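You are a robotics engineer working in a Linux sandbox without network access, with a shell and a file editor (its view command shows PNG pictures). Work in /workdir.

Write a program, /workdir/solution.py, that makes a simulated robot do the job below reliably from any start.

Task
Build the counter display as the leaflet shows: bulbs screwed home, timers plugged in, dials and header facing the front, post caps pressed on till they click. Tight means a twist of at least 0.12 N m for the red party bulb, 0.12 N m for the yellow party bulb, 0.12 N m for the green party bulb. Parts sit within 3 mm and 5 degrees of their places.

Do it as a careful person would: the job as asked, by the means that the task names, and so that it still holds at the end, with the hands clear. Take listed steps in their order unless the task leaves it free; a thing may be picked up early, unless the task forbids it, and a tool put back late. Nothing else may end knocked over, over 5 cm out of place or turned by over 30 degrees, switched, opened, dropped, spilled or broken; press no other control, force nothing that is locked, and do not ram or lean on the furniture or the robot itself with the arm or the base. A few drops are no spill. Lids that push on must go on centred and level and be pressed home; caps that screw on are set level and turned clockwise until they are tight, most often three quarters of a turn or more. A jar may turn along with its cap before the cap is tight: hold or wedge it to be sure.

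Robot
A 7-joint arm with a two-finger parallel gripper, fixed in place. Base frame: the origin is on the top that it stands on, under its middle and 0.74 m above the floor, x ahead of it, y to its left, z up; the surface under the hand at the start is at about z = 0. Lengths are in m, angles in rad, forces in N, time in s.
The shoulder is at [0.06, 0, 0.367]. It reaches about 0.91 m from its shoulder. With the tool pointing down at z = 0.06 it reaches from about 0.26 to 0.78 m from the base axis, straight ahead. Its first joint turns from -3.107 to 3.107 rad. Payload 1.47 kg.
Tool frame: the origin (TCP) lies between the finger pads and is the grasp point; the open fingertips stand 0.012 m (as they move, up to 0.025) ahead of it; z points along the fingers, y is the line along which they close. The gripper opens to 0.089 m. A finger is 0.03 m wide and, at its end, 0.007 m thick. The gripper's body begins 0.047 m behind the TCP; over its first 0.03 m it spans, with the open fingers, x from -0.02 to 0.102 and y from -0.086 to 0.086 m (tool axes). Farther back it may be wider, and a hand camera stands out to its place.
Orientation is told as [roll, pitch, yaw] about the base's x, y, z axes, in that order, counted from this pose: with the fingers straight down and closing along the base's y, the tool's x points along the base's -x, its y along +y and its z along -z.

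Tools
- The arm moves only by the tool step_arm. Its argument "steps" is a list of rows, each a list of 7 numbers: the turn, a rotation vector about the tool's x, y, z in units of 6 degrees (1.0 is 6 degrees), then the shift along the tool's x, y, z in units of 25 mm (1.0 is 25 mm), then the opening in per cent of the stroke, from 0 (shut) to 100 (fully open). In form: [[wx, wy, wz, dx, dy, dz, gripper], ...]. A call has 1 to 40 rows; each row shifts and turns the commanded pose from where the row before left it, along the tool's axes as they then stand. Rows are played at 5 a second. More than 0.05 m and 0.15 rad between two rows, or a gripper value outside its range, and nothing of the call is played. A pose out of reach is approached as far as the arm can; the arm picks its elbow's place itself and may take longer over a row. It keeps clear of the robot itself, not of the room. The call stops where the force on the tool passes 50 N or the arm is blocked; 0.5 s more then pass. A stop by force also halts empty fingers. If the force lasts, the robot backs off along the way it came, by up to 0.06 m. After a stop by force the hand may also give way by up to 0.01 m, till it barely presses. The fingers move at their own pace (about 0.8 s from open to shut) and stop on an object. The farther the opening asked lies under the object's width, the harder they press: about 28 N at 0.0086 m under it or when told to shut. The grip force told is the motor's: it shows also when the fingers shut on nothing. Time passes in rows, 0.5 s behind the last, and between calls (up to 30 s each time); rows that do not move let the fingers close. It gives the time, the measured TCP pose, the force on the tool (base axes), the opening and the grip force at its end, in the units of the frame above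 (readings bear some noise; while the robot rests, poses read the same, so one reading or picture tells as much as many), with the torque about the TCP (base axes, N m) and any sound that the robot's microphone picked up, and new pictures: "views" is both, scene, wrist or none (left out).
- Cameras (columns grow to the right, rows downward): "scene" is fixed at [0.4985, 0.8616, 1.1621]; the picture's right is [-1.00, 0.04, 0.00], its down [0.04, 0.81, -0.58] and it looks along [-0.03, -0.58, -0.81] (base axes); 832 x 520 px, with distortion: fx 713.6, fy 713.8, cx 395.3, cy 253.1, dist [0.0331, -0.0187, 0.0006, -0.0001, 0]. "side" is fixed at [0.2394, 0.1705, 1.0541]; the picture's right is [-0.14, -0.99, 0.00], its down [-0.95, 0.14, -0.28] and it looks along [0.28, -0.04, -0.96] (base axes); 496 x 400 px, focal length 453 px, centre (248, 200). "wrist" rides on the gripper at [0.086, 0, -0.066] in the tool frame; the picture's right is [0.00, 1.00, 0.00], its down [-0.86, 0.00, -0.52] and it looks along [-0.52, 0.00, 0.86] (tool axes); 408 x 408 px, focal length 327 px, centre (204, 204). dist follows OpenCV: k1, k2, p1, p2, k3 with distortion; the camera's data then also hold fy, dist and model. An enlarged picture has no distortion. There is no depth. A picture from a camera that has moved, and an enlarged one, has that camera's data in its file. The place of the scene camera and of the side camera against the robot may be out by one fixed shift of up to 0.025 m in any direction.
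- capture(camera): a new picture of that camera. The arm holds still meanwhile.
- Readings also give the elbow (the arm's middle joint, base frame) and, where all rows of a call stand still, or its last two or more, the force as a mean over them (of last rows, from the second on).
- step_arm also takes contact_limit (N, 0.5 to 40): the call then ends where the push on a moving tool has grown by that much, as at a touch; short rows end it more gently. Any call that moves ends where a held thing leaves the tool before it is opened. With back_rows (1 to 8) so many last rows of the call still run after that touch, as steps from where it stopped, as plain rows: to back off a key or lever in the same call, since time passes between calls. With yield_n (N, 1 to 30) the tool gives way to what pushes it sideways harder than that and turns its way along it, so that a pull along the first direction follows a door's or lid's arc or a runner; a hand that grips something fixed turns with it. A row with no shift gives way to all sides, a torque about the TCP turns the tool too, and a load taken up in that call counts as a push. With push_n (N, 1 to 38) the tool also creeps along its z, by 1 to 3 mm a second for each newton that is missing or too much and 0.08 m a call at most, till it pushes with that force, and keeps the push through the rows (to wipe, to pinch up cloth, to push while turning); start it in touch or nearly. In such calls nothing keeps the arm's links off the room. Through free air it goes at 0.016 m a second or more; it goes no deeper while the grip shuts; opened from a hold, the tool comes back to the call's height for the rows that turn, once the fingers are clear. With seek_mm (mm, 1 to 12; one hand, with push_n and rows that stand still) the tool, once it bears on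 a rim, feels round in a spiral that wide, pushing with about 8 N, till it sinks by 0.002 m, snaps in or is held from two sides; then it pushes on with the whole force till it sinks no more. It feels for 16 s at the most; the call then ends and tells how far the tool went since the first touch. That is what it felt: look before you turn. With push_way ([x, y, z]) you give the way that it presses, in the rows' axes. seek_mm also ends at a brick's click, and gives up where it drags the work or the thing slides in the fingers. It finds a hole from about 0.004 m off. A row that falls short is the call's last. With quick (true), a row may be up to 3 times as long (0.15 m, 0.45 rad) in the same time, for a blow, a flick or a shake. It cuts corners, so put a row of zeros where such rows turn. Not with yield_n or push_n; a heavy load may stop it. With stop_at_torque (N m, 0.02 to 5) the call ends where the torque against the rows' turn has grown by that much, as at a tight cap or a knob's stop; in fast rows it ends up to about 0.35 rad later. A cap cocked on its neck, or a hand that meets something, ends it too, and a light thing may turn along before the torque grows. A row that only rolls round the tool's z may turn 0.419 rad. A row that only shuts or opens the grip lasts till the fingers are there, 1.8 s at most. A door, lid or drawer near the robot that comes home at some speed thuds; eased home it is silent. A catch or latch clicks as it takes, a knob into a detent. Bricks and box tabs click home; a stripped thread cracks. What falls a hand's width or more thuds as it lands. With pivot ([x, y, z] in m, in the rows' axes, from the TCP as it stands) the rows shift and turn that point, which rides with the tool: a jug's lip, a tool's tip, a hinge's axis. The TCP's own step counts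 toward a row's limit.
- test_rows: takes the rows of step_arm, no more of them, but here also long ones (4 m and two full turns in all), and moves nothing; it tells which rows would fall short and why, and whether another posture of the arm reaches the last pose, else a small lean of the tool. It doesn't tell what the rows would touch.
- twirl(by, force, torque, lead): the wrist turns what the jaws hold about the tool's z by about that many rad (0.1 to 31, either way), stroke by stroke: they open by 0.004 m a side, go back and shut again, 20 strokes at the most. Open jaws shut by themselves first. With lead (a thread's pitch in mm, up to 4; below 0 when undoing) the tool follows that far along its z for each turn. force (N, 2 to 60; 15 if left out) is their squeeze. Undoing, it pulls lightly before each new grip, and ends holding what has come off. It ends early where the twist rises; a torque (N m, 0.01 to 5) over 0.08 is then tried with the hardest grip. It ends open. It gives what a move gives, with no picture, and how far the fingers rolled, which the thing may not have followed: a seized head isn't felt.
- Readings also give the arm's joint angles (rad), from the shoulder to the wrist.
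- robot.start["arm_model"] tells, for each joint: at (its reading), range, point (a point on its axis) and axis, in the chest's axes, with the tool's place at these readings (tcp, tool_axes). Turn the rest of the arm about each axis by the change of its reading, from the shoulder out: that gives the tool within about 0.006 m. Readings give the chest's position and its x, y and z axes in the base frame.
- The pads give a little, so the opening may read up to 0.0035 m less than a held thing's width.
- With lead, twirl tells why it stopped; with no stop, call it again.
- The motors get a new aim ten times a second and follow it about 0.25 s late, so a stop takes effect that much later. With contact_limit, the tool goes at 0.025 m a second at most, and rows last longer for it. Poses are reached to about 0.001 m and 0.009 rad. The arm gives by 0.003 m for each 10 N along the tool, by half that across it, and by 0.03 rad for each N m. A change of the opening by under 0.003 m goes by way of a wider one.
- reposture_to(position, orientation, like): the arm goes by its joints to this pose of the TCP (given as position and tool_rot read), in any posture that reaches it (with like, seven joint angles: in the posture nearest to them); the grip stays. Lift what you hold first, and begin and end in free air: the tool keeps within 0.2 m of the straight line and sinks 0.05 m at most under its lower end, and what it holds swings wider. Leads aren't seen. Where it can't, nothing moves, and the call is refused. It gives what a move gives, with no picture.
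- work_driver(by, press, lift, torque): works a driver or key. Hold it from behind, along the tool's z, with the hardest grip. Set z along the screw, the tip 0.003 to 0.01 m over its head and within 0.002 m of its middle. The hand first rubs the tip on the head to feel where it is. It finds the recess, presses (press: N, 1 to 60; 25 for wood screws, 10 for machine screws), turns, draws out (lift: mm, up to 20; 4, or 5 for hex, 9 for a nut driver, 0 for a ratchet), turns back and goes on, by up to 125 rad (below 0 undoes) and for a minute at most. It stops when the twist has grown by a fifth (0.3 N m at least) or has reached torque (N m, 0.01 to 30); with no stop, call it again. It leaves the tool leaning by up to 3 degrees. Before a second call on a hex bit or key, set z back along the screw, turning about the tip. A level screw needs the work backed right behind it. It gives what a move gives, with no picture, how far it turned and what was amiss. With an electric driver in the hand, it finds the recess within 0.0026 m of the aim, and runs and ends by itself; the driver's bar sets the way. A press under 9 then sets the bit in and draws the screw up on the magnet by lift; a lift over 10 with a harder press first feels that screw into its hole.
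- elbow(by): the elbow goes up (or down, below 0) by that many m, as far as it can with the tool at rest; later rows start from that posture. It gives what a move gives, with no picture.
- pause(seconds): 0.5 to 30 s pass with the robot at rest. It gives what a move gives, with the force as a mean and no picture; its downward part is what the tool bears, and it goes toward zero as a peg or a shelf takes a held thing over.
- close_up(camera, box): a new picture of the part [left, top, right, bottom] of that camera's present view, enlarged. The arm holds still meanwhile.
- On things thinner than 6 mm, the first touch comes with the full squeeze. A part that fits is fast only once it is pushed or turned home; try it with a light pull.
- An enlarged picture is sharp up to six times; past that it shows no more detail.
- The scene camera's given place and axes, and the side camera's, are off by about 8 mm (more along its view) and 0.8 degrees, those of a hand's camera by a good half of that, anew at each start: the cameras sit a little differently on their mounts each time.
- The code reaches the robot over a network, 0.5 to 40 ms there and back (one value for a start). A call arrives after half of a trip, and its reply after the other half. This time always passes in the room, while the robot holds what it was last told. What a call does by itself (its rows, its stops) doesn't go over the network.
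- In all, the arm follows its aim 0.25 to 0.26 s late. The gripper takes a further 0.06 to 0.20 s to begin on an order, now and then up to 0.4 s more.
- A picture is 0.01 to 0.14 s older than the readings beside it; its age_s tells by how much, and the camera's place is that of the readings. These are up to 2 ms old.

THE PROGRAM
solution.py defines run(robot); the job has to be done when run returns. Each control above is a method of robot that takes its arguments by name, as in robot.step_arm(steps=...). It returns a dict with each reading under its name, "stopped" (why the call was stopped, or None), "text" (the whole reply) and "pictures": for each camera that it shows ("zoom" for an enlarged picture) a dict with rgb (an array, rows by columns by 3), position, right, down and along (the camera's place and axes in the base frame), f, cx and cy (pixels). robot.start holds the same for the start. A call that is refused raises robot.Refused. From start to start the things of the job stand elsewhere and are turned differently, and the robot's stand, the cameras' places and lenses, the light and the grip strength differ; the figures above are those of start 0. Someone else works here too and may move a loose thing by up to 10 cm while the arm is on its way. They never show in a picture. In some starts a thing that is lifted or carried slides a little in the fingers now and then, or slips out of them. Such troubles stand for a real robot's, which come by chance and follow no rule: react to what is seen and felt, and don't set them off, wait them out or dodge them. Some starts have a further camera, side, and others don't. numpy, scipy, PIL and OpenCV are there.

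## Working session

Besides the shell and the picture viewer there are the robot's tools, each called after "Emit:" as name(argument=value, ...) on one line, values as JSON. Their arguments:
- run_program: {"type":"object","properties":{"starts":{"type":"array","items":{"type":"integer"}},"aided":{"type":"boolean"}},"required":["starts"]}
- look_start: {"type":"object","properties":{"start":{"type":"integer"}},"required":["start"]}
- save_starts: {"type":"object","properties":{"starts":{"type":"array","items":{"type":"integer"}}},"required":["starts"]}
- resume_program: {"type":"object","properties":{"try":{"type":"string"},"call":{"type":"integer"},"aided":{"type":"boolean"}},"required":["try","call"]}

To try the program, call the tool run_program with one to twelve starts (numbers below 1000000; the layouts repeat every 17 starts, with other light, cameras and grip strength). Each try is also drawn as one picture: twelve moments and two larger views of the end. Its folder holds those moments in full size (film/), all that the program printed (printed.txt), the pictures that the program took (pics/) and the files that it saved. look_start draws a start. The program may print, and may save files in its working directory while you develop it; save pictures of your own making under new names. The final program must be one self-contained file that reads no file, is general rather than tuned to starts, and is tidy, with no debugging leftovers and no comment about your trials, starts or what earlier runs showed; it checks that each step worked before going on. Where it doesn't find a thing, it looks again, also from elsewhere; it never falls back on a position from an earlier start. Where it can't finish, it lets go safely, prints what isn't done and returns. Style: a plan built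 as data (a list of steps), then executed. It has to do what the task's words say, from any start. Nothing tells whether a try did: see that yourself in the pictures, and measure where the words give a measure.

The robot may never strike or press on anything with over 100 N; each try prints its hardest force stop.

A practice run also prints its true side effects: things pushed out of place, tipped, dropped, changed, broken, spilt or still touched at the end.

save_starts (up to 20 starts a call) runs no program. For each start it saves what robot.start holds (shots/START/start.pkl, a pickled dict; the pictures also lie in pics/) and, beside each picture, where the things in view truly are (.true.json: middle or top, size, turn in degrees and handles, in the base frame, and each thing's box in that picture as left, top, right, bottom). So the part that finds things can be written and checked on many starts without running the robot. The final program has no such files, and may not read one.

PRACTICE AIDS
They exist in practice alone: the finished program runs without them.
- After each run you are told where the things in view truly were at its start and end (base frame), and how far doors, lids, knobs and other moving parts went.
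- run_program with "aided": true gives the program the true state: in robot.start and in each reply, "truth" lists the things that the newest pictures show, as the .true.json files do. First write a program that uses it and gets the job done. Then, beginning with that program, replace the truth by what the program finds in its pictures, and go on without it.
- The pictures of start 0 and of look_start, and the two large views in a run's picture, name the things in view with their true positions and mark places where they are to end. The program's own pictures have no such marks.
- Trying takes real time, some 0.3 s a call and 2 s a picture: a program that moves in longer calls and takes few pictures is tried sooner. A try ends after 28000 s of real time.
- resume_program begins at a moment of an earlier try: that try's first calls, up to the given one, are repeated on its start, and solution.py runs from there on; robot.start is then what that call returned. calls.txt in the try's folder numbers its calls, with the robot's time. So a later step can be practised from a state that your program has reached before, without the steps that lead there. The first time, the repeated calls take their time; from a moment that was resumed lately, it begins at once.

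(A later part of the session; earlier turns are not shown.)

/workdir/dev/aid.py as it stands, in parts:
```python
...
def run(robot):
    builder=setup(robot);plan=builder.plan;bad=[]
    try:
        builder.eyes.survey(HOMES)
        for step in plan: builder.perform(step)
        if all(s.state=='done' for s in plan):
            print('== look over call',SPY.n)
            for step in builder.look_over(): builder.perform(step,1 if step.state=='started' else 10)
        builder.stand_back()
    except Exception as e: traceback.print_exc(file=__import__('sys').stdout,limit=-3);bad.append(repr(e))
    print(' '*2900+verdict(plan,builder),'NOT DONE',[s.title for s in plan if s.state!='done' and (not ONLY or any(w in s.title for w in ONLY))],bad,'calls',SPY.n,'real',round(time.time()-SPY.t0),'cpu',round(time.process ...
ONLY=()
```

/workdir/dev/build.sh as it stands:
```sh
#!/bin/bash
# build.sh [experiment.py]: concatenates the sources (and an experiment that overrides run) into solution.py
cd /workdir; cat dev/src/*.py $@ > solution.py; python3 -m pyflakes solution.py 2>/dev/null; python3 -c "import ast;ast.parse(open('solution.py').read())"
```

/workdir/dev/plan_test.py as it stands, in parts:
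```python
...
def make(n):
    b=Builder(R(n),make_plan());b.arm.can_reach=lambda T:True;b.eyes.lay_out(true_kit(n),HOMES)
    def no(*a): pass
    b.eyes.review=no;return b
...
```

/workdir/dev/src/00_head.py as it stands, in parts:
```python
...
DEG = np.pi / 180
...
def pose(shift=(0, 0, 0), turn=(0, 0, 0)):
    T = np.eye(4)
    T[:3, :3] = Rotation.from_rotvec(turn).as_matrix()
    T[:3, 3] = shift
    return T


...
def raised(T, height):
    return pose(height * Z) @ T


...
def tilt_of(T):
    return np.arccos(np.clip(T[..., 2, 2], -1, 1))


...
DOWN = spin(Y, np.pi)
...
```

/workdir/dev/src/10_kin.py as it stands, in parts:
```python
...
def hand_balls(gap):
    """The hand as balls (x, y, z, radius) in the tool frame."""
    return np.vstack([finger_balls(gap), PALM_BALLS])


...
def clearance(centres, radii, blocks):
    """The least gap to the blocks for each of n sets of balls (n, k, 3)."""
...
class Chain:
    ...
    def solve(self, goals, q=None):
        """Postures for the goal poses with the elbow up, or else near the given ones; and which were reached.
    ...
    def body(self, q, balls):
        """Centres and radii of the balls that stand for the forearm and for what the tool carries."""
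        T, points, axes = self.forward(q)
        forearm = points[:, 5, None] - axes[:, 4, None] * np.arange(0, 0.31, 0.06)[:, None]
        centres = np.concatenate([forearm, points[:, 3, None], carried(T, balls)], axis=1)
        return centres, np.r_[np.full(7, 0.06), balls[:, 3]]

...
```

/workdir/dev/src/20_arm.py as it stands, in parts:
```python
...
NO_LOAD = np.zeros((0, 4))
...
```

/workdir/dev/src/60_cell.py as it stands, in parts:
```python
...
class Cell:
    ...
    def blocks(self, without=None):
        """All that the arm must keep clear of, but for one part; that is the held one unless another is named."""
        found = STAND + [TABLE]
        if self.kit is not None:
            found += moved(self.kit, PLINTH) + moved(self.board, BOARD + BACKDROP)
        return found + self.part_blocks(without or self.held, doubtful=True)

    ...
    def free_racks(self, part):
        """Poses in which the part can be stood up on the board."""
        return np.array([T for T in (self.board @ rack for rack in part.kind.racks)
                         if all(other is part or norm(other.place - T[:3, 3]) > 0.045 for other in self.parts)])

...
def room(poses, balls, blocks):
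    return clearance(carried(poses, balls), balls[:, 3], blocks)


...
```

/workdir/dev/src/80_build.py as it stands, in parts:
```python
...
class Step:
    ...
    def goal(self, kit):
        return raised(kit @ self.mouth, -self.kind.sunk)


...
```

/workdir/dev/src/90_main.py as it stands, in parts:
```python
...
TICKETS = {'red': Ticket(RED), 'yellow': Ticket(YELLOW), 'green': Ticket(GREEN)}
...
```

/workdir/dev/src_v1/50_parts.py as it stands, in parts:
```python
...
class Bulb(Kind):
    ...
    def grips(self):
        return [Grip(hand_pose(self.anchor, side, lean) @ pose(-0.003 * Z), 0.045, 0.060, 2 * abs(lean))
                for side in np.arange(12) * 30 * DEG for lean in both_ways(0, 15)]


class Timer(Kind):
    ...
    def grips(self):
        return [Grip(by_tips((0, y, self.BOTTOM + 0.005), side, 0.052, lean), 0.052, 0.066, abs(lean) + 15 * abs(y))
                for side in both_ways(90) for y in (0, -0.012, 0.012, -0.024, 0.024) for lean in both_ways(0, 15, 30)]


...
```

```bash
cd /workdir/dev && export OMP_NUM_THREADS=1 && cat > t_tmp.py <<'EOF'
from plan_test import *
n=3;b=make(n)
for step in b.plan:
    parts=[p for p in b.cell.parts if p.kind is step.kind and not p.fitted]
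    if step.kind is TICKETS['green']:
        p=parts[0];kind=step.kind;racks=b.cell.free_racks(p);bl=b.cell.blocks(p)
        for i in (97,99,101):
            g=kind.grips[i]
            for R in racks:
                T=R@g.tool;P=np.array([T@pose(-.06*Z),T,raised(T,.04)]);q,ok=b.arm.chain.solve(P)
                print(i,round(tilt_of(g.tool@DOWN)/DEG),ok,(1000*room(P,hand_balls(.059),bl)).round(),(1000*clearance(*b.arm.chain.body(q,NO_LOAD),bl)).round())
            for tw in kind.twins:
                T=step.goal(b.cell.kit)@tw@g.tool;P=np.array([T@pose(-.06*Z),T,raised(T,.09)]);q,ok=b.arm.chain.solve(P)
                print('seat',i,ok,(1000*room(P,hand_balls(.059),bl)).round(),(1000*clearance(*b.arm.chain.body(q,NO_LOAD),bl)).round(),q[1].round(1))
        break
    p=parts[0];p.pose=step.goal(b.cell.kit);p.fitted=True
EOF
python t_tmp.py
```

```text
97 25 [ True  True  True] [-6. 11. 15.] [133. 112. 135.]
97 25 [False  True  True] [26. 10. 10.] [145. 115. 141.]
97 25 [ True  True  True] [-1. -8. -8.] [140. 109. 131.]
97 25 [False False False] [8. 8. 8.] [116. 104. 120.]
97 25 [ True  True  True] [28. -0. 10.] [104. 119. 115.]
97 25 [ True  True  True] [-6.  8. 15.] [144. 105. 133.]
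seat 97 [ True False  True] [ 0. -2. 43.] [ 67. 100.  60.] [ 1.3  0.2 -0.   2.8 -1.5  0.4 -0.4]
seat 97 [ True  True  True] [ 13. -18.  43.] [159. 144. 145.] [0.8 0.3 0.1 2.6 0.5 0.6 0.4]
99 30 [ True  True  True] [-8.  8. 10.] [122. 110. 132.]
99 30 [False False False] [16.  8. 13.] [128. 121. 135.]
99 30 [ True  True  True] [ 8. -8. -8.] [134. 105. 126.]
99 30 [False False False] [10.  8.  8.] [101.  92. 107.]
99 30 [ True  True  True] [28. -4. 13.] [ 94. 110. 107.]
99 30 [ True  True  True] [-8.  8. 10.] [139. 100. 127.]
seat 99 [ True False  True] [-5. -7. 41.] [ 75. 103.  65.] [ 1.4  0.2 -0.   2.8 -1.5  0.5 -0.3]
seat 99 [ True  True  True] [ 10. -25.  42.] [173. 138. 151.] [0.7 0.3 0.1 2.5 0.5 0.7 0.3]
101 37 [ True  True  True] [-7. -3.  4.] [110. 102. 125.]
101 37 [False False False] [ 8.  5. 17.] [104. 101. 116.]
101 37 [ True  True  True] [14. -8. -8.] [125.  98. 117.]
101 37 [False False False] [-19. -14.   2.] [79. 74. 88.]
101 37 [ True  True  True] [21. -9. 16.] [81. 98. 96.]
101 37 [False  True  True] [-7.  4.  4.] [130.  96. 120.]
seat 101 [ True  True  True] [-10. -13.  39.] [50. 84. 73.] [ 1.5  0.2 -0.   2.8 -1.5  0.6 -0.2]
seat 101 [ True  True  True] [  8. -25.  41.] [184. 130. 164.] [0.7 0.4 0.1 2.5 0.5 0.9 0.3]
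```

```bash
cd /workdir && cp -r dev/src dev/bak/src_037 && bash dev/build.sh dev/aid.py && sed -i "s/print(' '\*2900+verdict/print('.'*2900+'\\\\n'+verdict/" dev/aid.py && grep -n "2900" dev/aid.py | cut -c1-120; sed -i "s/print('.'\*2900+'\\\\n'+verdict/print(' '*2900+verdict/" dev/aid.py; grep -n "2900" dev/aid.py | cut -c1-120; bash dev/build.sh dev/aid.py
```

```text
162:    print('.'*2900+'\n'+verdict(plan,builder),'NOT DONE',[s.title for s in plan if s.state!='done' and (not ONLY or 
162:    print(' '*2900+verdict(plan,builder),'NOT DONE',[s.title for s in plan if s.state!='done' and (not ONLY or any(w
```

Emit:
run_program(starts=[133,104,106,105,114,115,117,109,107,110,108,113], aided=true)

```text
start 133: the program ran to its end; ended at 873 s after 455 calls; force stops 0; side effects: none; picture: runs/037_start133/film.png
truly, at the start (base frame, m): grooved post middle [0.286, 0.345, 0.098], turned -90.0 degrees; grooved post middle [0.386, 0.345, 0.098], turned -90.0 degrees; header board middle [0.346, 0.415, 0.074], turned 0.0 degrees; red price ticket middle [0.371, 0.265, 0.027], turned -90.0 degrees; yellow price ticket middle [0.441, 0.265, 0.027], turned -90.0 degrees; green price ticket middle [0.301, 0.265, 0.027], turned -90.0 degrees; post cap middle [0.231, 0.336, 0.018], turned -117.0 degrees; post cap middle [0.211, 0.26, 0.018], turned -90.0 degrees; red party bulb middle [0.432, -0.241, 0.048], turned 42.0 degrees; yellow party bulb middle [0.236, -0.225, 0.048], turned -90.0 degrees; green party bulb middle [0.312, -0.244, 0.048], turned 47.0 degrees; dial timer middle [0.271, -0.34, 0.04], turned -90.0 degrees; dial timer middle [0.401, -0.34, 0.04], turned -90.0 degrees; display leaflet middle [0.596, 0.02, 0.133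], turned -90.0 degrees; display kit board middle [0.326, 0.02, 0.019], turned -90.0 degrees; display plinth middle [0.256, 0.02, 0.04], turned -90.0 degrees
truly, at the end (base frame, m): grooved post middle [0.321, -0.1, 0.124], turned 90.0 degrees; grooved post middle [0.32, 0.14, 0.124], turned -90.0 degrees; header board middle [0.32, 0.019, 0.135], turned -90.0 degrees; red price ticket middle [0.188, 0.092, 0.053], turned -90.0 degrees; yellow price ticket middle [0.188, 0.019, 0.053], turned -90.0 degrees; green price ticket middle [0.188, -0.053, 0.053], turned -89.0 degrees; post cap middle [0.32, 0.14, 0.212], turned 180.0 degrees; post cap middle [0.321, -0.1, 0.212], turned -180.0 degrees; red party bulb middle [0.259, 0.092, 0.083], turned 73.0 degrees; yellow party bulb middle [0.259, 0.02, 0.083], turned -39.0 degrees; green party bulb middle [0.259, -0.052, 0.083], turned 39.0 degrees; dial timer middle [0.232, -0.129, 0.066], turned -90.0 degrees; dial timer middle [0.232, 0.169, 0.066], turned -90.0 degrees; display plinth middle [0.254, 0.02, 0.04], turned -90.0 degrees; display kit board middle [0.326, 0.02, 0.019], turned -90.0 degrees
                                                                                                                                                                                                                                                                                                                                                                                                                                                                                                                                                                                                                                                                                                                                                                                                                                                                                                                                                                                                                                                                                                                                                                                                                                                                    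                                                                                                                                                                                                                                                                                                                                                                                                                                                                                                                                                                                                                                                                                                                                                                                                                                                                                                                                                                                                                                                                                                                                                                                                                       plinth moved [ 0.5 -1.8] worst (1.1, 'right post') [] NOT DONE [] [] calls 455 real 1319 cpu 195 pics 80

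start 104: the program ran to its end; ended at 818 s after 425 calls; force stops 0; side effects: none; picture: runs/037_start104/film.png
truly, at the start (base frame, m): grooved post middle [0.286, 0.445, 0.098], turned -90.0 degrees; grooved post middle [0.386, 0.445, 0.098], turned -90.0 degrees; header board middle [0.346, 0.515, 0.074], turned 0.0 degrees; red price ticket middle [0.371, 0.365, 0.027], turned -90.0 degrees; yellow price ticket middle [0.441, 0.365, 0.027], turned -90.0 degrees; green price ticket middle [0.301, 0.365, 0.027], turned -90.0 degrees; post cap middle [0.211, 0.43, 0.018], turned -90.0 degrees; post cap middle [0.206, 0.375, 0.018], turned 6.0 degrees; red party bulb middle [0.425, -0.144, 0.048], turned -33.0 degrees; yellow party bulb middle [0.236, -0.125, 0.048], turned -90.0 degrees; green party bulb middle [0.326, -0.125, 0.048], turned -90.0 degrees; dial timer middle [0.271, -0.24, 0.04], turned -90.0 degrees; dial timer middle [0.395, -0.255, 0.04], turned -45.0 degrees; display leaflet middle [0.596, 0.12, 0.133], turned -90.0 degrees; display kit board middle [0.326, 0.12, 0.019], turned -90.0 degrees; display plinth middle [0.256, 0.12, 0.04], turned -90.0 degrees
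truly, at the end (base frame, m): grooved post middle [0.321, 0.24, 0.124], turned -90.0 degrees; grooved post middle [0.32, 0.0, 0.124], turned 90.0 degrees; header board middle [0.321, 0.12, 0.135], turned -90.0 degrees; red price ticket middle [0.19, 0.192, 0.053], turned -90.0 degrees; yellow price ticket middle [0.189, 0.12, 0.053], turned -90.0 degrees; green price ticket middle [0.189, 0.049, 0.053], turned -91.0 degrees; post cap middle [0.321, 0.24, 0.212], turned -90.0 degrees; post cap middle [0.32, 0.0, 0.212], turned -90.0 degrees; red party bulb middle [0.26, 0.192, 0.083], turned 46.0 degrees; yellow party bulb middle [0.26, 0.12, 0.083], turned -28.0 degrees; green party bulb middle [0.26, 0.048, 0.083], turned -59.0 degrees; dial timer middle [0.234, 0.269, 0.066], turned -90.0 degrees; dial timer middle [0.233, -0.028, 0.066], turned -90.0 degrees; display plinth middle [0.255, 0.12, 0.04], turned -90.0 degrees; display kit board middle [0.326, 0.12, 0.019], turned -90.0 degrees
                                                                                                                                                                                                                                                                                                                                                                                                                                                                                                                                                                                                                                                                                                                                                                                                                                                                                                                                                                                                                                                                                                                                                                                                                                                                                                                                                                                                                                           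                                                                                                                                                                                                                                                                                                                                                                                                                                                                                                                                                                                                                                                                                                                                                                                                                                                                                                                                                                                                                                                plinth moved [-0.3 -1.1] worst (1.4, 'left timer') [] NOT DONE [] [] calls 425 real 1225 cpu 177 pics 70

start 106: the program ran to its end; ended at 819 s after 428 calls; force stops 0; side effects: none; picture: runs/037_start106/film.png
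truly, at the start (base frame, m): grooved post middle [0.286, 0.445, 0.098], turned -90.0 degrees; grooved post middle [0.386, 0.445, 0.098], turned -90.0 degrees; header board middle [0.346, 0.515, 0.074], turned 0.0 degrees; red price ticket middle [0.371, 0.365, 0.027], turned -90.0 degrees; yellow price ticket middle [0.441, 0.365, 0.027], turned -90.0 degrees; green price ticket middle [0.301, 0.365, 0.027], turned -90.0 degrees; post cap middle [0.218, 0.443, 0.018], turned 75.0 degrees; post cap middle [0.22, 0.342, 0.018], turned -111.0 degrees; red party bulb middle [0.416, -0.125, 0.048], turned -90.0 degrees; yellow party bulb middle [0.236, -0.125, 0.048], turned -90.0 degrees; green party bulb middle [0.326, -0.125, 0.048], turned -90.0 degrees; dial timer middle [0.271, -0.24, 0.04], turned -90.0 degrees; dial timer middle [0.39, -0.213, 0.036], turned 171.0 degrees; display leaflet middle [0.597, 0.118, 0.133], turned -90.0 degrees; display kit board middle [0.326, 0.12, 0.019], turned -90.0 degrees; display plinth middle [0.256, 0.12, 0.04], turned -90.0 degrees
truly, at the end (base frame, m): grooved post middle [0.322, 0.24, 0.124], turned -90.0 degrees; grooved post middle [0.322, 0.0, 0.124], turned 90.0 degrees; header board middle [0.323, 0.121, 0.135], turned -90.0 degrees; red price ticket middle [0.19, 0.192, 0.053], turned -90.0 degrees; yellow price ticket middle [0.191, 0.119, 0.053], turned -90.0 degrees; green price ticket middle [0.191, 0.048, 0.053], turned -90.0 degrees; post cap middle [0.322, 0.24, 0.212], turned 0.0 degrees; post cap middle [0.322, 0.0, 0.212], turned 180.0 degrees; red party bulb middle [0.261, 0.192, 0.083], turned -42.0 degrees; yellow party bulb middle [0.261, 0.12, 0.083], turned -28.0 degrees; green party bulb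 middle [0.261, 0.048, 0.083], turned -58.0 degrees; dial timer middle [0.234, 0.269, 0.066], turned -90.0 degrees; dial timer middle [0.234, -0.029, 0.066], turned -90.0 degrees; display plinth middle [0.256, 0.12, 0.04], turned -90.0 degrees; display kit board middle [0.326, 0.12, 0.019], turned -90.0 degrees
                                                                                                                                                                                                                                                                                                                                                                                                                                                                                                                                                                                                                                                                                                                                                                                                                                                                                                                                                                                                                                                                                                                                                                                                                                                                                                                                                                                                                                                                                                                                                                                                                                                                                                                                                                                                                                                                                                                                                                                                                                                                                                                                                                       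                                                                                                                                                                                                                                                                                                                   plinth moved [0.5 1. ] worst (1.4, 'yellow ticket') [] NOT DONE [] [] calls 428 real 1219 cpu 179 pics 70

start 105: the program ran to its end; ended at 1052 s after 508 calls; force stops 0; side effects: none; picture: runs/037_start105/film.png
truly, at the start (base frame, m): grooved post middle [0.286, 0.645, 0.098], turned -90.0 degrees; grooved post middle [0.386, 0.645, 0.098], turned -90.0 degrees; header board middle [0.346, 0.715, 0.074], turned 0.0 degrees; red price ticket middle [0.371, 0.565, 0.027], turned -90.0 degrees; yellow price ticket middle [0.441, 0.565, 0.027], turned -90.0 degrees; green price ticket middle [0.301, 0.565, 0.027], turned -90.0 degrees; post cap middle [0.211, 0.63, 0.018], turned -90.0 degrees; post cap middle [0.211, 0.56, 0.018], turned -90.0 degrees; red party bulb middle [0.436, 0.068, 0.048], turned 159.0 degrees; yellow party bulb middle [0.236, 0.08, 0.048], turned -89.0 degrees; green party bulb middle [0.326, 0.075, 0.048], turned -90.0 degrees; dial timer middle [0.254, 0.032, 0.035], turned 126.0 degrees; dial timer middle [0.398, -0.031, 0.04], turned 12.0 degrees; display leaflet middle [0.596, 0.32, 0.133], turned -90.0 degrees; display kit board middle [0.326, 0.32, 0.019], turned -90.0 degrees
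truly, at the end (base frame, m): grooved post middle [0.322, 0.44, 0.124], turned -90.0 degrees; grooved post middle [0.322, 0.2, 0.124], turned 90.0 degrees; header board middle [0.322, 0.321, 0.135], turned -90.0 degrees; red price ticket middle [0.19, 0.392, 0.053], turned -90.0 degrees; yellow price ticket middle [0.19, 0.321, 0.053], turned -90.0 degrees; green price ticket middle [0.19, 0.248, 0.053], turned -90.0 degrees; post cap middle [0.322, 0.2, 0.212], turned -90.0 degrees; post cap middle [0.322, 0.44, 0.212], turned -90.0 degrees; red party bulb middle [0.261, 0.392, 0.083], turned -148.0 degrees; yellow party bulb middle [0.261, 0.32, 0.083], turned -89.0 degrees; green party bulb middle [0.261, 0.248, 0.083], turned -52.0 degrees; dial timer middle [0.234, 0.173, 0.066], turned -90.0 degrees; dial timer middle [0.234, 0.469, 0.066], turned -90.0 degrees; display plinth middle [0.256, 0.32, 0.04], turned -90.0 degrees; display kit board middle [0.326, 0.32, 0.019], turned -90.0 degrees
                                                                                                                                                                                                                                                                                                                                                                                                                                                                                                                                                                                                                                                                                                                                                                                                                                                                                                                                                                                                                                                                                                                                                                                                                                                                                                                                                                                                                                     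                                                                                                                                                                                                                                                                                                                                                                                                                                                                                                                                                                                                                                                                                                                                                                                                                                                                                                                                                                                                                                                       plinth moved [0. 0.] worst (1.0, 'yellow ticket') [] NOT DONE [] [] calls 508 real 1569 cpu 265 pics 90

start 114: the program ran to its end; ended at 992 s after 492 calls; force stops 0; side effects: none; picture: runs/037_start114/film.png
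truly, at the start (base frame, m): grooved post middle [0.286, 0.645, 0.098], turned -90.0 degrees; grooved post middle [0.386, 0.645, 0.098], turned -90.0 degrees; header board middle [0.346, 0.715, 0.074], turned 0.0 degrees; red price ticket middle [0.371, 0.565, 0.027], turned -90.0 degrees; yellow price ticket middle [0.441, 0.565, 0.027], turned -90.0 degrees; green price ticket middle [0.301, 0.565, 0.027], turned -90.0 degrees; post cap middle [0.211, 0.63, 0.018], turned -90.0 degrees; post cap middle [0.211, 0.56, 0.018], turned -90.0 degrees; red party bulb middle [0.416, 0.075, 0.048], turned -90.0 degrees; yellow party bulb middle [0.236, 0.075, 0.048], turned -90.0 degrees; green party bulb middle [0.326, 0.075, 0.048], turned -90.0 degrees; dial timer middle [0.281, 0.001, 0.035], turned 117.0 degrees; dial timer middle [0.41, -0.028, 0.04], turned 103.0 degrees; display leaflet middle [0.596, 0.32, 0.133], turned -90.0 degrees; display kit board middle [0.326, 0.32, 0.019], turned -90.0 degrees; display plinth middle [0.256, 0.32, 0.04], turned -90.0 degrees
truly, at the end (base frame, m): grooved post middle [0.322, 0.44, 0.124], turned -90.0 degrees; grooved post middle [0.322, 0.2, 0.124], turned 90.0 degrees; header board middle [0.322, 0.321, 0.135], turned -90.0 degrees; red price ticket middle [0.19, 0.393, 0.053], turned -90.0 degrees; yellow price ticket middle [0.19, 0.32, 0.053], turned -90.0 degrees; green price ticket middle [0.19, 0.249, 0.053], turned -90.0 degrees; post cap middle [0.322, 0.2, 0.212], turned -91.0 degrees; post cap middle [0.322, 0.44, 0.212], turned -91.0 degrees; red party bulb middle [0.261, 0.392, 0.083], turned -27.0 degrees; yellow party bulb middle [0.261, 0.32, 0.083], turned -57.0 degrees; green party bulb middle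 [0.261, 0.248, 0.083], turned -57.0 degrees; dial timer middle [0.234, 0.173, 0.066], turned -90.0 degrees; dial timer middle [0.234, 0.469, 0.066], turned -90.0 degrees; display plinth middle [0.256, 0.32, 0.04], turned -90.0 degrees; display kit board middle [0.326, 0.32, 0.019], turned -90.0 degrees
                                                                                                                                                                                                                                                                                                                                                                                                                                                                                                                                                                                                                                                                                                                                                                                                                                                                                                                                                                                                                                                                                                                                                                                                                                                                                                                                                                                                                                                                                                                                                                                                                                                                                                                                                                                                                                                                                                                                                                                                                                                                                                                                                                               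                                                                                                                                                                                                                                                                                                             plinth moved [0.3 0.1] worst (1.0, 'right timer') [] NOT DONE [] [] calls 492 real 1470 cpu 232 pics 84

start 115: the program ran to its end; ended at 996 s after 489 calls; force stops 0; side effects: none; picture: runs/037_start115/film.png
truly, at the start (base frame, m): grooved post middle [0.286, 0.645, 0.098], turned -90.0 degrees; grooved post middle [0.386, 0.645, 0.098], turned -90.0 degrees; header board middle [0.346, 0.715, 0.074], turned 0.0 degrees; red price ticket middle [0.371, 0.565, 0.027], turned -90.0 degrees; yellow price ticket middle [0.441, 0.565, 0.027], turned -90.0 degrees; green price ticket middle [0.301, 0.565, 0.027], turned -90.0 degrees; post cap middle [0.211, 0.63, 0.018], turned -90.0 degrees; post cap middle [0.226, 0.542, 0.018], turned 80.0 degrees; red party bulb middle [0.436, 0.082, 0.048], turned -90.0 degrees; yellow party bulb middle [0.236, 0.075, 0.048], turned -90.0 degrees; green party bulb middle [0.322, 0.095, 0.048], turned -124.0 degrees; dial timer middle [0.283, 0.0, 0.035], turned 179.0 degrees; dial timer middle [0.409, -0.017, 0.036], turned 24.0 degrees; display plinth middle [0.256, 0.32, 0.04], turned -90.0 degrees; display kit board middle [0.326, 0.32, 0.019], turned -90.0 degrees; display leaflet middle [0.596, 0.32, 0.133], turned -90.0 degrees
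truly, at the end (base frame, m): grooved post middle [0.32, 0.439, 0.124], turned -90.0 degrees; grooved post middle [0.32, 0.199, 0.124], turned 90.0 degrees; header board middle [0.32, 0.319, 0.135], turned -90.0 degrees; red price ticket middle [0.188, 0.39, 0.053], turned -90.0 degrees; yellow price ticket middle [0.188, 0.318, 0.053], turned -90.0 degrees; green price ticket middle [0.188, 0.246, 0.053], turned -90.0 degrees; post cap middle [0.32, 0.199, 0.212], turned -90.0 degrees; post cap middle [0.32, 0.439, 0.212], turned 90.0 degrees; red party bulb middle [0.259, 0.391, 0.083], turned 47.0 degrees; yellow party bulb middle [0.259, 0.319, 0.083], turned -72.0 degrees; green party bulb middle [0.259, 0.247, 0.083], turned -85.0 degrees; dial timer middle [0.232, 0.468, 0.066], turned -90.0 degrees; dial timer middle [0.233, 0.17, 0.066], turned -90.0 degrees; display plinth middle [0.254, 0.319, 0.04], turned -90.0 degrees; display kit board middle [0.326, 0.32, 0.019], turned -90.0 degrees
                                                                                                                                                                                                                                                                                                                                                                                                                                                                                                                                                                                                                                                                                                                                                                                                                                                                                                                                                                                                                                                                                                                                                                                                                                                                                                                                                                                                                                    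                                                                                                                                                                                                                                                                                                                                                                                                                                                                                                                                                                                                                                                                                                                                                                                                                                                                                                                                                                                                                                                      plinth moved [ 2.6 -1.9] worst (1.4, 'right timer') [] NOT DONE [] [] calls 489 real 1527 cpu 271 pics 96

start 117: the program ran to its end; ended at 859 s after 435 calls; force stops 0; side effects: none; picture: runs/037_start117/film.png
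truly, at the start (base frame, m): grooved post middle [0.286, 0.645, 0.098], turned -90.0 degrees; grooved post middle [0.386, 0.645, 0.098], turned -90.0 degrees; header board middle [0.346, 0.715, 0.074], turned 0.0 degrees; red price ticket middle [0.371, 0.565, 0.027], turned -90.0 degrees; yellow price ticket middle [0.441, 0.565, 0.027], turned -90.0 degrees; green price ticket middle [0.301, 0.565, 0.027], turned -90.0 degrees; post cap middle [0.199, 0.616, 0.018], turned 151.0 degrees; post cap middle [0.211, 0.56, 0.018], turned -90.0 degrees; red party bulb middle [0.416, 0.075, 0.048], turned -90.0 degrees; yellow party bulb middle [0.236, 0.075, 0.048], turned -90.0 degrees; green party bulb middle [0.326, 0.075, 0.048], turned -90.0 degrees; dial timer middle [0.275, -0.016, 0.038], turned -5.0 degrees; dial timer middle [0.404, -0.015, 0.035], turned 38.0 degrees; display plinth middle [0.256, 0.32, 0.04], turned -90.0 degrees; display kit board middle [0.326, 0.32, 0.019], turned -90.0 degrees; display leaflet middle [0.596, 0.32, 0.133], turned -90.0 degrees
truly, at the end (base frame, m): grooved post middle [0.322, 0.44, 0.124], turned -90.0 degrees; grooved post middle [0.321, 0.2, 0.124], turned 90.0 degrees; header board middle [0.321, 0.32, 0.135], turned -90.0 degrees; red price ticket middle [0.19, 0.392, 0.053], turned -90.0 degrees; yellow price ticket middle [0.189, 0.32, 0.053], turned -90.0 degrees; green price ticket middle [0.189, 0.248, 0.053], turned -90.0 degrees; post cap middle [0.322, 0.44, 0.212], turned 90.0 degrees; post cap middle [0.321, 0.2, 0.212], turned -90.0 degrees; red party bulb middle [0.261, 0.392, 0.083], turned -28.0 degrees; yellow party bulb middle [0.261, 0.32, 0.083], turned -58.0 degrees; green party bulb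 middle [0.26, 0.248, 0.083], turned -58.0 degrees; dial timer middle [0.233, 0.173, 0.066], turned -90.0 degrees; dial timer middle [0.234, 0.469, 0.067], turned -90.0 degrees; display plinth middle [0.256, 0.32, 0.04], turned -90.0 degrees; display kit board middle [0.326, 0.32, 0.019], turned -90.0 degrees
                                                                                                                                                                                                                                                                                                                                                                                                                                                                                                                                                                                                                                                                                                                                                                                                                                                                                                                                                                                                                                                                                                                                                                                                                                                                                                                                                                                                                                                                                                                                                                                                                                                                                                                                                                                                                                                                                                                                                                                                                                                                                                                                                                         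                                                                                                                                                                                                                                                                                                                 plinth moved [ 0.5 -0.2] worst (1.4, 'right timer') [] NOT DONE [] [] calls 435 real 1336 cpu 208 pics 75

start 109: the program ran to its end; ended at 829 s after 440 calls; force stops 0; side effects: none; picture: runs/037_start109/film.png
truly, at the start (base frame, m): grooved post middle [0.286, 0.145, 0.098], turned -90.0 degrees; grooved post middle [0.386, 0.145, 0.098], turned -90.0 degrees; header board middle [0.346, 0.215, 0.074], turned 0.0 degrees; red price ticket middle [0.371, 0.065, 0.027], turned -90.0 degrees; yellow price ticket middle [0.441, 0.065, 0.027], turned -90.0 degrees; green price ticket middle [0.301, 0.065, 0.027], turned -90.0 degrees; post cap middle [0.211, 0.13, 0.018], turned -90.0 degrees; post cap middle [0.211, 0.06, 0.018], turned -90.0 degrees; red party bulb middle [0.416, -0.425, 0.048], turned -90.0 degrees; yellow party bulb middle [0.254, -0.442, 0.048], turned -141.0 degrees; green party bulb middle [0.326, -0.425, 0.048], turned -90.0 degrees; dial timer middle [0.271, -0.54, 0.04], turned -90.0 degrees; dial timer middle [0.401, -0.54, 0.04], turned -90.0 degrees; display leaflet middle [0.596, -0.18, 0.133], turned -90.0 degrees; display kit board middle [0.326, -0.18, 0.019], turned -90.0 degrees; display plinth middle [0.256, -0.18, 0.04], turned -90.0 degrees
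truly, at the end (base frame, m): grooved post middle [0.323, -0.3, 0.124], turned 90.0 degrees; grooved post middle [0.322, -0.06, 0.124], turned -90.0 degrees; header board middle [0.323, -0.18, 0.135], turned -90.0 degrees; red price ticket middle [0.191, -0.108, 0.053], turned -90.0 degrees; yellow price ticket middle [0.191, -0.179, 0.053], turned -90.0 degrees; green price ticket middle [0.19, -0.252, 0.053], turned -90.0 degrees; post cap middle [0.322, -0.06, 0.212], turned 0.0 degrees; post cap middle [0.323, -0.3, 0.212], turned 180.0 degrees; red party bulb middle [0.262, -0.108, 0.083], turned 35.0 degrees; yellow party bulb middle [0.262, -0.18, 0.083], turned -129.0 degrees; green party bulb middle [0.262, -0.252, 0.083], turned -89.0 degrees; dial timer middle [0.235, -0.329, 0.066], turned -90.0 degrees; dial timer middle [0.234, -0.032, 0.066], turned -90.0 degrees; display plinth middle [0.257, -0.18, 0.04], turned -90.0 degrees; display kit board middle [0.326, -0.18, 0.019], turned -90.0 degrees
                                                                                                                                                                                                                                                                                                                                                                                                                                                                                                                                                                                                                                                                                                                                                                                                                                                                                                                                                                                                                                                                                                                                                                                                                                                                                                                                                                                                                        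                                                                                                                                                                                                                                                                                                                                                                                                                                                                                                                                                                                                                                                                                                                                                                                                                                                                                                                                                                                                                                                                    plinth moved [-0.1  1.2] worst (1.1, 'left post') [] NOT DONE [] [] calls 440 real 1208 cpu 172 pics 70

start 107: the program ran to its end; ended at 911 s after 458 calls; force stops 0; side effects: none; picture: runs/037_start107/film.png
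truly, at the start (base frame, m): grooved post middle [0.694, 0.289, 0.098], turned -135.0 degrees; grooved post middle [0.764, 0.218, 0.098], turned -135.0 degrees; header board middle [0.786, 0.296, 0.074], turned -45.0 degrees; red price ticket middle [0.697, 0.172, 0.027], turned -135.0 degrees; yellow price ticket middle [0.747, 0.123, 0.027], turned -135.0 degrees; green price ticket middle [0.648, 0.222, 0.027], turned -135.0 degrees; post cap middle [0.63, 0.332, 0.018], turned -135.0 degrees; post cap middle [0.581, 0.282, 0.018], turned -135.0 degrees; red party bulb middle [0.372, -0.225, 0.048], turned -149.0 degrees; yellow party bulb middle [0.255, -0.079, 0.048], turned -135.0 degrees; green party bulb middle [0.319, -0.142, 0.048], turned -135.0 degrees; dial timer middle [0.199, -0.185, 0.04], turned -135.0 degrees; dial timer middle [0.291, -0.277, 0.04], turned -135.0 degrees; display plinth middle [0.443, 0.081, 0.04], turned -135.0 degrees; display kit board middle [0.492, 0.031, 0.019], turned -135.0 degrees; display leaflet middle [0.683, -0.16, 0.133], turned -135.0 degrees
truly, at the end (base frame, m): grooved post middle [0.573, 0.117, 0.124], turned -135.0 degrees; grooved post middle [0.403, -0.052, 0.124], turned 45.0 degrees; header board middle [0.489, 0.033, 0.135], turned -135.0 degrees; red price ticket middle [0.446, 0.177, 0.053], turned -135.0 degrees; yellow price ticket middle [0.395, 0.126, 0.053], turned -135.0 degrees; green price ticket middle [0.345, 0.075, 0.053], turned -135.0 degrees; post cap middle [0.573, 0.117, 0.212], turned -136.0 degrees; post cap middle [0.403, -0.052, 0.212], turned 135.0 degrees; red party bulb middle [0.496, 0.126, 0.083], turned -82.0 degrees; yellow party bulb middle [0.445, 0.076, 0.083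], turned -100.0 degrees; green party bulb middle [0.394, 0.025, 0.083], turned -104.0 degrees; dial timer middle [0.322, -0.009, 0.066], turned -135.0 degrees; dial timer middle [0.532, 0.2, 0.066], turned -135.0 degrees; display plinth middle [0.442, 0.079, 0.04], turned -135.0 degrees; display kit board middle [0.492, 0.031, 0.019], turned -135.0 degrees; display leaflet middle [0.683, -0.16, 0.133], turned -135.0 degrees
                                                                                                                                                                                                                                                                                                                                                                                                                                                                                                                                                                                                                                                                                                                                                                                                                                                                                                                                                                                                                                                                                                                                                                                                                                                                                                                                                                                                                                                                                                                                                                                                                                                                                                                                                                                                                                                                                                                                                                                                                                                   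                                                                                                                                                                                                                                                                                                                                                                                                                                          plinth moved [1.5 0.4] worst (1.2, 'left timer') [] NOT DONE [] [] calls 458 real 1412 cpu 230 pics 79

start 110: the program ran to its end; ended at 976 s after 491 calls; force stops 0; side effects: none; picture: runs/037_start110/film.png
truly, at the start (base frame, m): grooved post middle [0.694, 0.289, 0.098], turned -135.0 degrees; grooved post middle [0.764, 0.218, 0.098], turned -135.0 degrees; header board middle [0.786, 0.296, 0.074], turned -45.0 degrees; red price ticket middle [0.697, 0.173, 0.027], turned -135.0 degrees; yellow price ticket middle [0.747, 0.123, 0.027], turned -135.0 degrees; green price ticket middle [0.648, 0.222, 0.027], turned -135.0 degrees; post cap middle [0.63, 0.332, 0.018], turned -135.0 degrees; post cap middle [0.581, 0.282, 0.018], turned -135.0 degrees; red party bulb middle [0.407, -0.209, 0.048], turned -111.0 degrees; yellow party bulb middle [0.277, -0.079, 0.048], turned 17.0 degrees; green party bulb middle [0.319, -0.142, 0.048], turned -135.0 degrees; dial timer middle [0.196, -0.193, 0.038], turned -50.0 degrees; dial timer middle [0.291, -0.276, 0.04], turned -135.0 degrees; display plinth middle [0.443, 0.081, 0.04], turned -135.0 degrees; display kit board middle [0.492, 0.031, 0.019], turned -135.0 degrees
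truly, at the end (base frame, m): grooved post middle [0.574, 0.119, 0.124], turned -135.0 degrees; grooved post middle [0.405, -0.051, 0.124], turned 45.0 degrees; header board middle [0.489, 0.035, 0.135], turned -135.0 degrees; red price ticket middle [0.447, 0.179, 0.053], turned -135.0 degrees; yellow price ticket middle [0.395, 0.128, 0.053], turned -135.0 degrees; green price ticket middle [0.345, 0.077, 0.053], turned -135.0 degrees; post cap middle [0.405, -0.051, 0.212], turned -135.0 degrees; post cap middle [0.574, 0.119, 0.212], turned 135.0 degrees; red party bulb middle [0.497, 0.129, 0.083], turned -64.0 degrees; yellow party bulb middle [0.446, 0.078, 0.083], turned -29.0 degrees; green party bulb middle [0.395, 0.027, 0.083], turned -104.0 degrees; dial timer middle [0.323, -0.008, 0.066], turned -135.0 degrees; dial timer middle [0.532, 0.202, 0.066], turned -135.0 degrees; display plinth middle [0.442, 0.081, 0.04], turned -135.0 degrees; display kit board middle [0.492, 0.031, 0.019], turned -135.0 degrees
                                                                                                                                                                                                                                                                                                                                                                                                                                                                                                                                                                                                                                                                                                                                                                                                                                                                                                                                                                                                                                                                                                                                                                                                                                                                                                                                                                                                            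                                                                                                                                                                                                                                                                                                                                                                                                                                                                                                                                                                                                                                                                                                                                                                                                                                                                                                                                                                                                                                                                               plinth moved [ 0.5 -0.8] worst (1.4, 'right post') [] NOT DONE [] [] calls 491 real 1499 cpu 243 pics 86

start 108: the program ran to its end; ended at 1205 s after 552 calls; force stops 0; side effects: none; picture: runs/037_start108/film.png
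truly, at the start (base frame, m): grooved post middle [0.658, 0.254, 0.098], turned -135.0 degrees; grooved post middle [0.729, 0.183, 0.098], turned -135.0 degrees; header board middle [0.75, 0.261, 0.074], turned -45.0 degrees; red price ticket middle [0.662, 0.137, 0.027], turned -135.0 degrees; yellow price ticket middle [0.711, 0.088, 0.027], turned -135.0 degrees; green price ticket middle [0.612, 0.187, 0.027], turned -135.0 degrees; post cap middle [0.595, 0.296, 0.018], turned -135.0 degrees; post cap middle [0.545, 0.233, 0.018], turned -40.0 degrees; red party bulb middle [0.347, -0.241, 0.048], turned -135.0 degrees; yellow party bulb middle [0.22, -0.114, 0.048], turned -135.0 degrees; green party bulb middle [0.284, -0.178, 0.048], turned -135.0 degrees; dial timer middle [0.163, -0.22, 0.04], turned -135.0 degrees; dial timer middle [0.264, -0.314, 0.04], turned 11.0 degrees; display plinth middle [0.407, 0.045, 0.04], turned -135.0 degrees; display kit board middle [0.457, -0.004, 0.019], turned -135.0 degrees; shipping label middle [0.784, 0.44, 0.075], turned -135.0 degrees
truly, at the end (base frame, m): grooved post middle [0.538, 0.083, 0.124], turned -135.0 degrees; grooved post middle [0.368, -0.086, 0.124], turned -135.0 degrees; header board middle [0.463, -0.112, 0.025], turned -119.0 degrees; red price ticket middle [0.412, 0.143, 0.053], turned -135.0 degrees; yellow price ticket middle [0.36, 0.092, 0.053], turned -135.0 degrees; green price ticket middle [0.309, 0.041, 0.053], turned -135.0 degrees; post cap middle [0.538, 0.083, 0.212], turned -135.0 degrees; post cap middle [0.368, -0.086, 0.212], turned -45.0 degrees; red party bulb middle [0.461, 0.092, 0.083], turned -70.0 degrees; yellow party bulb middle [0.41, 0.042, 0.083], turned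 -104.0 degrees; green party bulb middle [0.359, -0.009, 0.083], turned -100.0 degrees; dial timer middle [0.287, -0.043, 0.067], turned -135.0 degrees; dial timer middle [0.497, 0.166, 0.067], turned -135.0 degrees; display plinth middle [0.407, 0.045, 0.04], turned -135.0 degrees; display kit board middle [0.457, -0.004, 0.019], turned -135.0 degrees
                                                                                                                                                                                                                                                                                                                                                                                                                                                                                                                                                                                                                                                                                                                                                                                                                                                                                                                                                                                                                                                                                                                                                                                                                                                                                                                                                                                                                                                                                                                                                                                                                                                                                                                                                                                                                                                                                                                                                                                                                                                                                                                             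                                                                                                                                                                                                                   plinth moved [ 1.1 -0.4] worst (156.1, 'header') ['stand up the right post [ 0.2 -0.9  0.5] yaw -180 tilt 0', 'slide in the header [  71.4   84.6 -110. ] yaw 15 tilt 99'] NOT DONE ['slide in the header'] [] calls 552 real 1722 cpu 381 pics 118

start 113: the program ran to its end; ended at 938 s after 478 calls; force stops 0; side effects: none; picture: runs/037_start113/film.png
truly, at the start (base frame, m): grooved post middle [0.658, 0.254, 0.098], turned -135.0 degrees; grooved post middle [0.729, 0.183, 0.098], turned -135.0 degrees; header board middle [0.75, 0.261, 0.074], turned -45.0 degrees; red price ticket middle [0.662, 0.137, 0.027], turned -135.0 degrees; yellow price ticket middle [0.711, 0.088, 0.027], turned -135.0 degrees; green price ticket middle [0.612, 0.187, 0.027], turned -135.0 degrees; post cap middle [0.595, 0.296, 0.018], turned -135.0 degrees; post cap middle [0.545, 0.247, 0.018], turned -135.0 degrees; red party bulb middle [0.347, -0.241, 0.048], turned -135.0 degrees; yellow party bulb middle [0.22, -0.114, 0.048], turned -135.0 degrees; green party bulb middle [0.294, -0.16, 0.048], turned 15.0 degrees; dial timer middle [0.163, -0.22, 0.04], turned -135.0 degrees; dial timer middle [0.255, -0.314, 0.038], turned 140.0 degrees; display plinth middle [0.407, 0.045, 0.04], turned -135.0 degrees; display kit board middle [0.457, -0.004, 0.019], turned -135.0 degrees; shipping label middle [0.784, 0.44, 0.075], turned -135.0 degrees
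truly, at the end (base frame, m): grooved post middle [0.538, 0.083, 0.124], turned -135.0 degrees; grooved post middle [0.369, -0.086, 0.124], turned 45.0 degrees; header board middle [0.438, -0.11, 0.041], turned -126.0 degrees; red price ticket middle [0.411, 0.143, 0.053], turned -135.0 degrees; yellow price ticket middle [0.36, 0.091, 0.053], turned -135.0 degrees; green price ticket middle [0.309, 0.04, 0.053], turned -134.0 degrees; post cap middle [0.538, 0.083, 0.212], turned -135.0 degrees; post cap middle [0.369, -0.086, 0.212], turned 135.0 degrees; red party bulb middle [0.461, 0.092, 0.083], turned -73.0 degrees; yellow party bulb middle [0.41, 0.041, 0.083], turned -104.0 degrees; green party bulb middle [0.36, -0.01, 0.083], turned 47.0 degrees; dial timer middle [0.497, 0.166, 0.066], turned -135.0 degrees; dial timer middle [0.287, -0.044, 0.066], turned -135.0 degrees; display plinth middle [0.407, 0.045, 0.04], turned -135.0 degrees; display kit board middle [0.457, -0.004, 0.019], turned -135.0 degrees; display leaflet middle [0.647, -0.195, 0.133], turned -135.0 degrees
                                                                                                                                                                                                                                                                                                                                                                                                                                                                                                                                                                                                                                                                                                                                                                                                                                                                                                                                                                                                                                                                                                                                                                                                                                                                                                                                          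                                                                                                                                                                                                                                                                                                                                                                                                                                                                                                                                                                                                                                                                                                                                                                                                                                                                                                                                                                                                                                                                      plinth moved [ 0.4 -0. ] worst (144.3, 'header') ['slide in the header [ 87.7  65.5 -94. ] yaw 9 tilt 118'] NOT DONE ['slide in the header'] [] calls 478 real 1398 cpu 240 pics 87
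```

```bash
cd /workdir; for s in 108 113; do echo "#### $s"; grep -v "^ *$" runs/037_start$s/printed.txt | sed 's/  */ /g' | cut -c1-190 | awk '/== stand up the right post/{f=1} /== press on the left cap/{f=0} f' | head -48; done
```

```text
#### 108
== stand up the right post call 323 t=615
 choose 325 lean 0 seat 0 roll 0 w 16 
 spot 329 grooved post True err [-1.2 0.2 -0.4] yaw 2 tilt 0.6/0 sup 0.85 n 73
 ~heard 334 step_arm thud
 ~stopped 334 step_arm stopped in row 33: the held thing left the tool; the commanded pose is now the measured one
 ~moved 334 step_arm t=641 grooved post [-325. 130. 188.] -> [ 35. 140. 17.] yaw -133.0 123.0 tilt 90 tcp [-22. 148. 356.]
stand up the right post: the part has left the fingers
 spot 337 grooved post False err [-55.8 7.8 80.5] yaw -17 tilt 0.3/90 sup 0.33 n 30
 study 337 - 343 grooved post False at [ 19. 149. 35.] views 3 err [-55.8 7.8 80.5] yaw -17 tilt 0.3/90 sup 0.16 n 48 cpu 31
 find 337 grooved post False err [-55.8 7.8 80.5] yaw -17 tilt 0.3/90 cpu 31.2
 spot 345 grooved post False err [-55.8 7.8 80.5] yaw -17 tilt 0.3/90 sup 0.21 n 24
 find 345 grooved post False err [-55.8 7.8 80.5] yaw -17 tilt 0.3/90 cpu 0.5
 spot 347 grooved post False err [-55.8 7.8 80.5] yaw -17 tilt 0.3/90 sup 0.18 n 17
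 find 347 grooved post False err [-55.8 7.8 80.5] yaw -17 tilt 0.3/90 cpu 0.4
 spot 349 grooved post False err [-55.8 7.8 80.5] yaw -17 tilt 0.3/90 sup 0.00 n 0
 find 349 grooved post False err [-55.8 7.8 80.5] yaw -17 tilt 0.3/90 cpu 0.4
 spot 351 grooved post False err [-55.8 7.8 80.5] yaw -17 tilt 0.3/90 sup 0.00 n 0
 study 351 - 353 grooved post False at [-449. -88. 35.] views 1 err [-55.8 7.8 80.5] yaw -17 tilt 0.3/90 sup 0.00 n 0 cpu 3
 study 353 - 355 grooved post False at [-300. -44. 35.] views 1 err [-55.8 7.8 80.5] yaw -17 tilt 0.3/90 sup 0.00 n 0 cpu 3
 find 351 grooved post False err [-55.8 7.8 80.5] yaw -17 tilt 0.3/90 cpu 6.4
 spot 358 grooved post False err [-55.8 7.8 80.5] yaw -17 tilt 0.3/90 sup 0.00 n 0
 study 358 - 364 grooved post False at [139. 126. 35.] views 3 err [-55.8 7.8 80.5] yaw -17 tilt 0.3/90 sup 0.11 n 25 cpu 32
 find 358 grooved post False err [-55.8 7.8 80.5] yaw -17 tilt 0.3/90 cpu 32.5
 spot 366 grooved post False err [-55.8 7.8 80.5] yaw -17 tilt 0.3/90 sup 0.00 n 0
 study 366 - 372 grooved post False at [-487. -13. 35.] views 3 err [-55.8 7.8 80.5] yaw -17 tilt 0.3/90 sup 0.00 n 0 cpu 25
 study 372 - 378 grooved post False at [-412. 53. 35.] views 3 err [-55.8 7.8 80.5] yaw -17 tilt 0.3/90 sup 0.00 n 0 cpu 26
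 find 366 grooved post False err [-55.8 7.8 80.5] yaw -17 tilt 0.3/90 cpu 51.0
 spot 382 grooved post False err [-55.8 7.8 80.5] yaw -17 tilt 0.3/90 sup 0.15 n 5
 study 382 - 389 grooved post False at [ 31. 120. 35.] views 3 err [-55.8 7.8 80.5] yaw -17 tilt 0.3/90 sup 0.13 n 41 cpu 20
 find 382 grooved post False err [-55.8 7.8 80.5] yaw -17 tilt 0.3/90 cpu 20.6
stand up the right post: it is nowhere to be seen
 spot 391 grooved post False err [-55.8 7.8 80.5] yaw -17 tilt 0.3/90 sup 0.31 n 27
 study 391 - 397 grooved post True at [ 20. 148. 35.] views 3 err [-2.1 -1.1 1.2] yaw 180 tilt 89.5/90 sup 0.70 n 195 cpu 20
 find 391 grooved post True err [-2.1 -1.1 1.2] yaw 180 tilt 89.5/90 cpu 20.6
 choose 399 lean 32 seat 60 roll 0 w 16 
 spot 403 grooved post True err [-2. -1.5 1.1] yaw 180 tilt 89.5/90 sup 0.84 n 57
 hold 409 foot shift [-3.5 1.5 3.1] turn [-0.3 -0.3 0.6] err [-0.6 -0.4 1.6] yaw 177 tilt 0.8/1 sup 0.76 n 52
 plinth [ 0. -0.] sup 0.00 n 0
 touch 412 foot [120.4 65.6 65.1] goal [120. 66. 52.] F [ 0.2 -0.4 0.2]
 ~stopped 413 step_arm stopped in row 2: it sank and bears again, or is held from two sides; the commanded pose is now the measured one
 sunk 414 34.1 of 35.0
 confirm 423 False views 3 35.84 err [-0. -0.1 -0.5] yaw 179 tilt 0.1/0 true off [ 0. -0.1 0.5] sup 0.67 n 185
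stand up the right post: it does not sit in its place
 choose 425 lean 0 seat 0 roll 0 w 16 
 spot 429 grooved post True err [-1.1 -0. -0.5] yaw 179 tilt 1.3/0 sup 0.71 n 58
 hold 436 foot shift [-1. -0.2 -0.8] turn [-0. -0.6 -0. ] err [-0.2 0.2 2.5] yaw -180 tilt 0.6/1 sup 0.69 n 79
 sunk 443 32.1 of 35.0
 confirm 448 True views 1 0.16 err [-0.1 -0.1 -0.5] yaw 179 tilt 0.1/0 true off [ 0. -0.1 0.5] sup 0.75 n 60
#### 113
== stand up the right post call 344 t=677
 choose 346 lean 0 seat 0 roll 0 w 16 
 spot 350 grooved post True err [ 0.1 -0.6 -0.4] yaw 2 tilt 0.4/0 sup 0.86 n 74
 hold 358 foot shift [-1.1 0.4 0.9] turn [-0.2 0.1 -0. ] err [ 0.2 -1. -1. ] yaw -1 tilt 0.3/0 sup 0.63 n 71
 sunk 363 35.9 of 35.0
 confirm 368 True views 1 0.10 err [ 1. -0.3 -0.4] yaw 1 tilt 0.1/0 true off [-0.9 0.1 0.5] sup 0.88 n 70
== slide in the header call 368 t=722
 spot 370 header board True err [-0.2 -0.3 -0.1] yaw 0 tilt 0.3/0 sup 1.00 n 90
 choose 372 lean 15 seat 15 roll 1 w 3 
 spot 375 header board True err [ 0.6 -0.4 -0. ] yaw 0 tilt 0.3/0 sup 0.95 n 58
 touch 385 foot [ 1.2 65.7 215. ] goal [-14.5 66. 215.4] F [-0.7 -1.5 -0.3]
 touch 386 foot [ 1. 65.5 215. ] goal [-14.5 66. 215.4] F [-1.2 -0.6 0.1]
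 touch 387 foot [ 0.6 64.7 214.5] goal [-14.5 66. 215.4] F [-1.4 -1.4 -1. ]
 touch 388 foot [ -0.7 66.7 209.6] goal [ 4.7 66. 205. ] F [-0.3 0.4 -1.2]
 touch 389 foot [ -1. 66.6 207.4] goal [ 4.7 66. 192. ] F [-0.7 0. -0.7]
 ~slide 390 step_arm header board [16.1 -0.4 0.4] tilt 27
 ~slide 391 step_arm header board [ 8.2 0.3 -4.1] tilt 42
 ~slide 392 step_arm header board [ 6.2 0. -4.1] tilt 56
 sunk 393 123.1 of 142.0
 confirm 403 False views 3 9.00 err [-24. 1.2 -15.2] yaw 1 tilt 1.8/57 true off [13.9 0.2 34. ] sup 0.16 n 26
 ~moved 404 reposture_to t=799 header board [ 15. 66. 169.] -> [ 15. 47. 168.] yaw -136.0 -137.0 tilt 59 tcp [-16. 16. 296.]
 ~moved 406 step_arm t=802 header board [ 15. 47. 168.] -> [ 17. 44. 182.] yaw -137.0 -126.0 tilt 50 tcp [-17. 16. 295.]
 ~moved 407 step_arm t=803 header board [ 17. 44. 182.] -> [ 18. 90. 167.] yaw -126.0 -135.0 tilt 59 tcp [-28. 85. 291.]
 spot 408 header board False err [-26.8 -22.8 -13.2] yaw 0 tilt 1.8/59 sup 0.33 n 27
 ~moved 409 reposture_to t=807 header board [ 18. 90. 167.] -> [ 22. 99. 165.] yaw -135.0 -134.0 tilt 62 tcp [ 4. 79. 274.]
 ~moved 410 step_arm t=808 header board [ 22. 99. 165.] -> [ 83. 128. 53.] yaw -134.0 -128.0 tilt 120 tcp [ 4. 79. 224.]
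 ~moved 412 step_arm t=811 header board [ 84. 128. 49.] -> [ 88. 132. 41.] yaw -127.0 -126.0 tilt 118 tcp [ 3. 77. 272.]
 study 408 - 417 header board True at [44. 68. 35.] views 3 err [-0.7 0.1 -0.1] yaw 0 tilt 119.6/118 sup 0.62 n 177 cpu 28
 find 408 header board True err [-0.7 0.1 -0.1] yaw 0 tilt 119.6/118 cpu 28.1
slide in the header: it does not sit in its place
 spot 419 header board True err [-0.1 -0. -0. ] yaw 0 tilt 119.6/118 sup 0.80 n 80
slide in the header: there is no way to take hold of it
 spot 421 header board True err [-0. -0. 0.1] yaw 0 tilt 119.6/118 sup 0.80 n 80
slide in the header: there is no way to take hold of it
 spot 423 header board True err [-0. -0.1 0.2] yaw 0 tilt 119.6/118 sup 0.80 n 80
slide in the header: there is no way to take hold of it
 spot 425 header board True err [-0.1 0.1 0.2] yaw 0 tilt 119.6/118 sup 0.79 n 79
slide in the header: there is no way to take hold of it
 spot 427 header board True err [0.1 0. 0.3] yaw 0 tilt 119.6/118 sup 0.80 n 80
slide in the header: there is no way to take hold of it
 spot 429 header board True err [-0.1 -0.1 0.4] yaw 0 tilt 119.6/118 sup 0.79 n 79
slide in the header: there is no way to take hold of it
 spot 431 header board True err [0. 0.1 0.4] yaw 0 tilt 119.6/118 sup 0.80 n 80
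slide in the header: there is no way to take hold of it
 spot 433 header board True err [-0.4 -0.1 0.3] yaw 0 tilt 119.6/118 sup 0.78 n 78
slide in the header: there is no way to take hold of it
 spot 435 header board True err [-0. -0. 0.3] yaw 0 tilt 119.6/118 sup 0.77 n 77
slide in the header: there is no way to take hold of it
```

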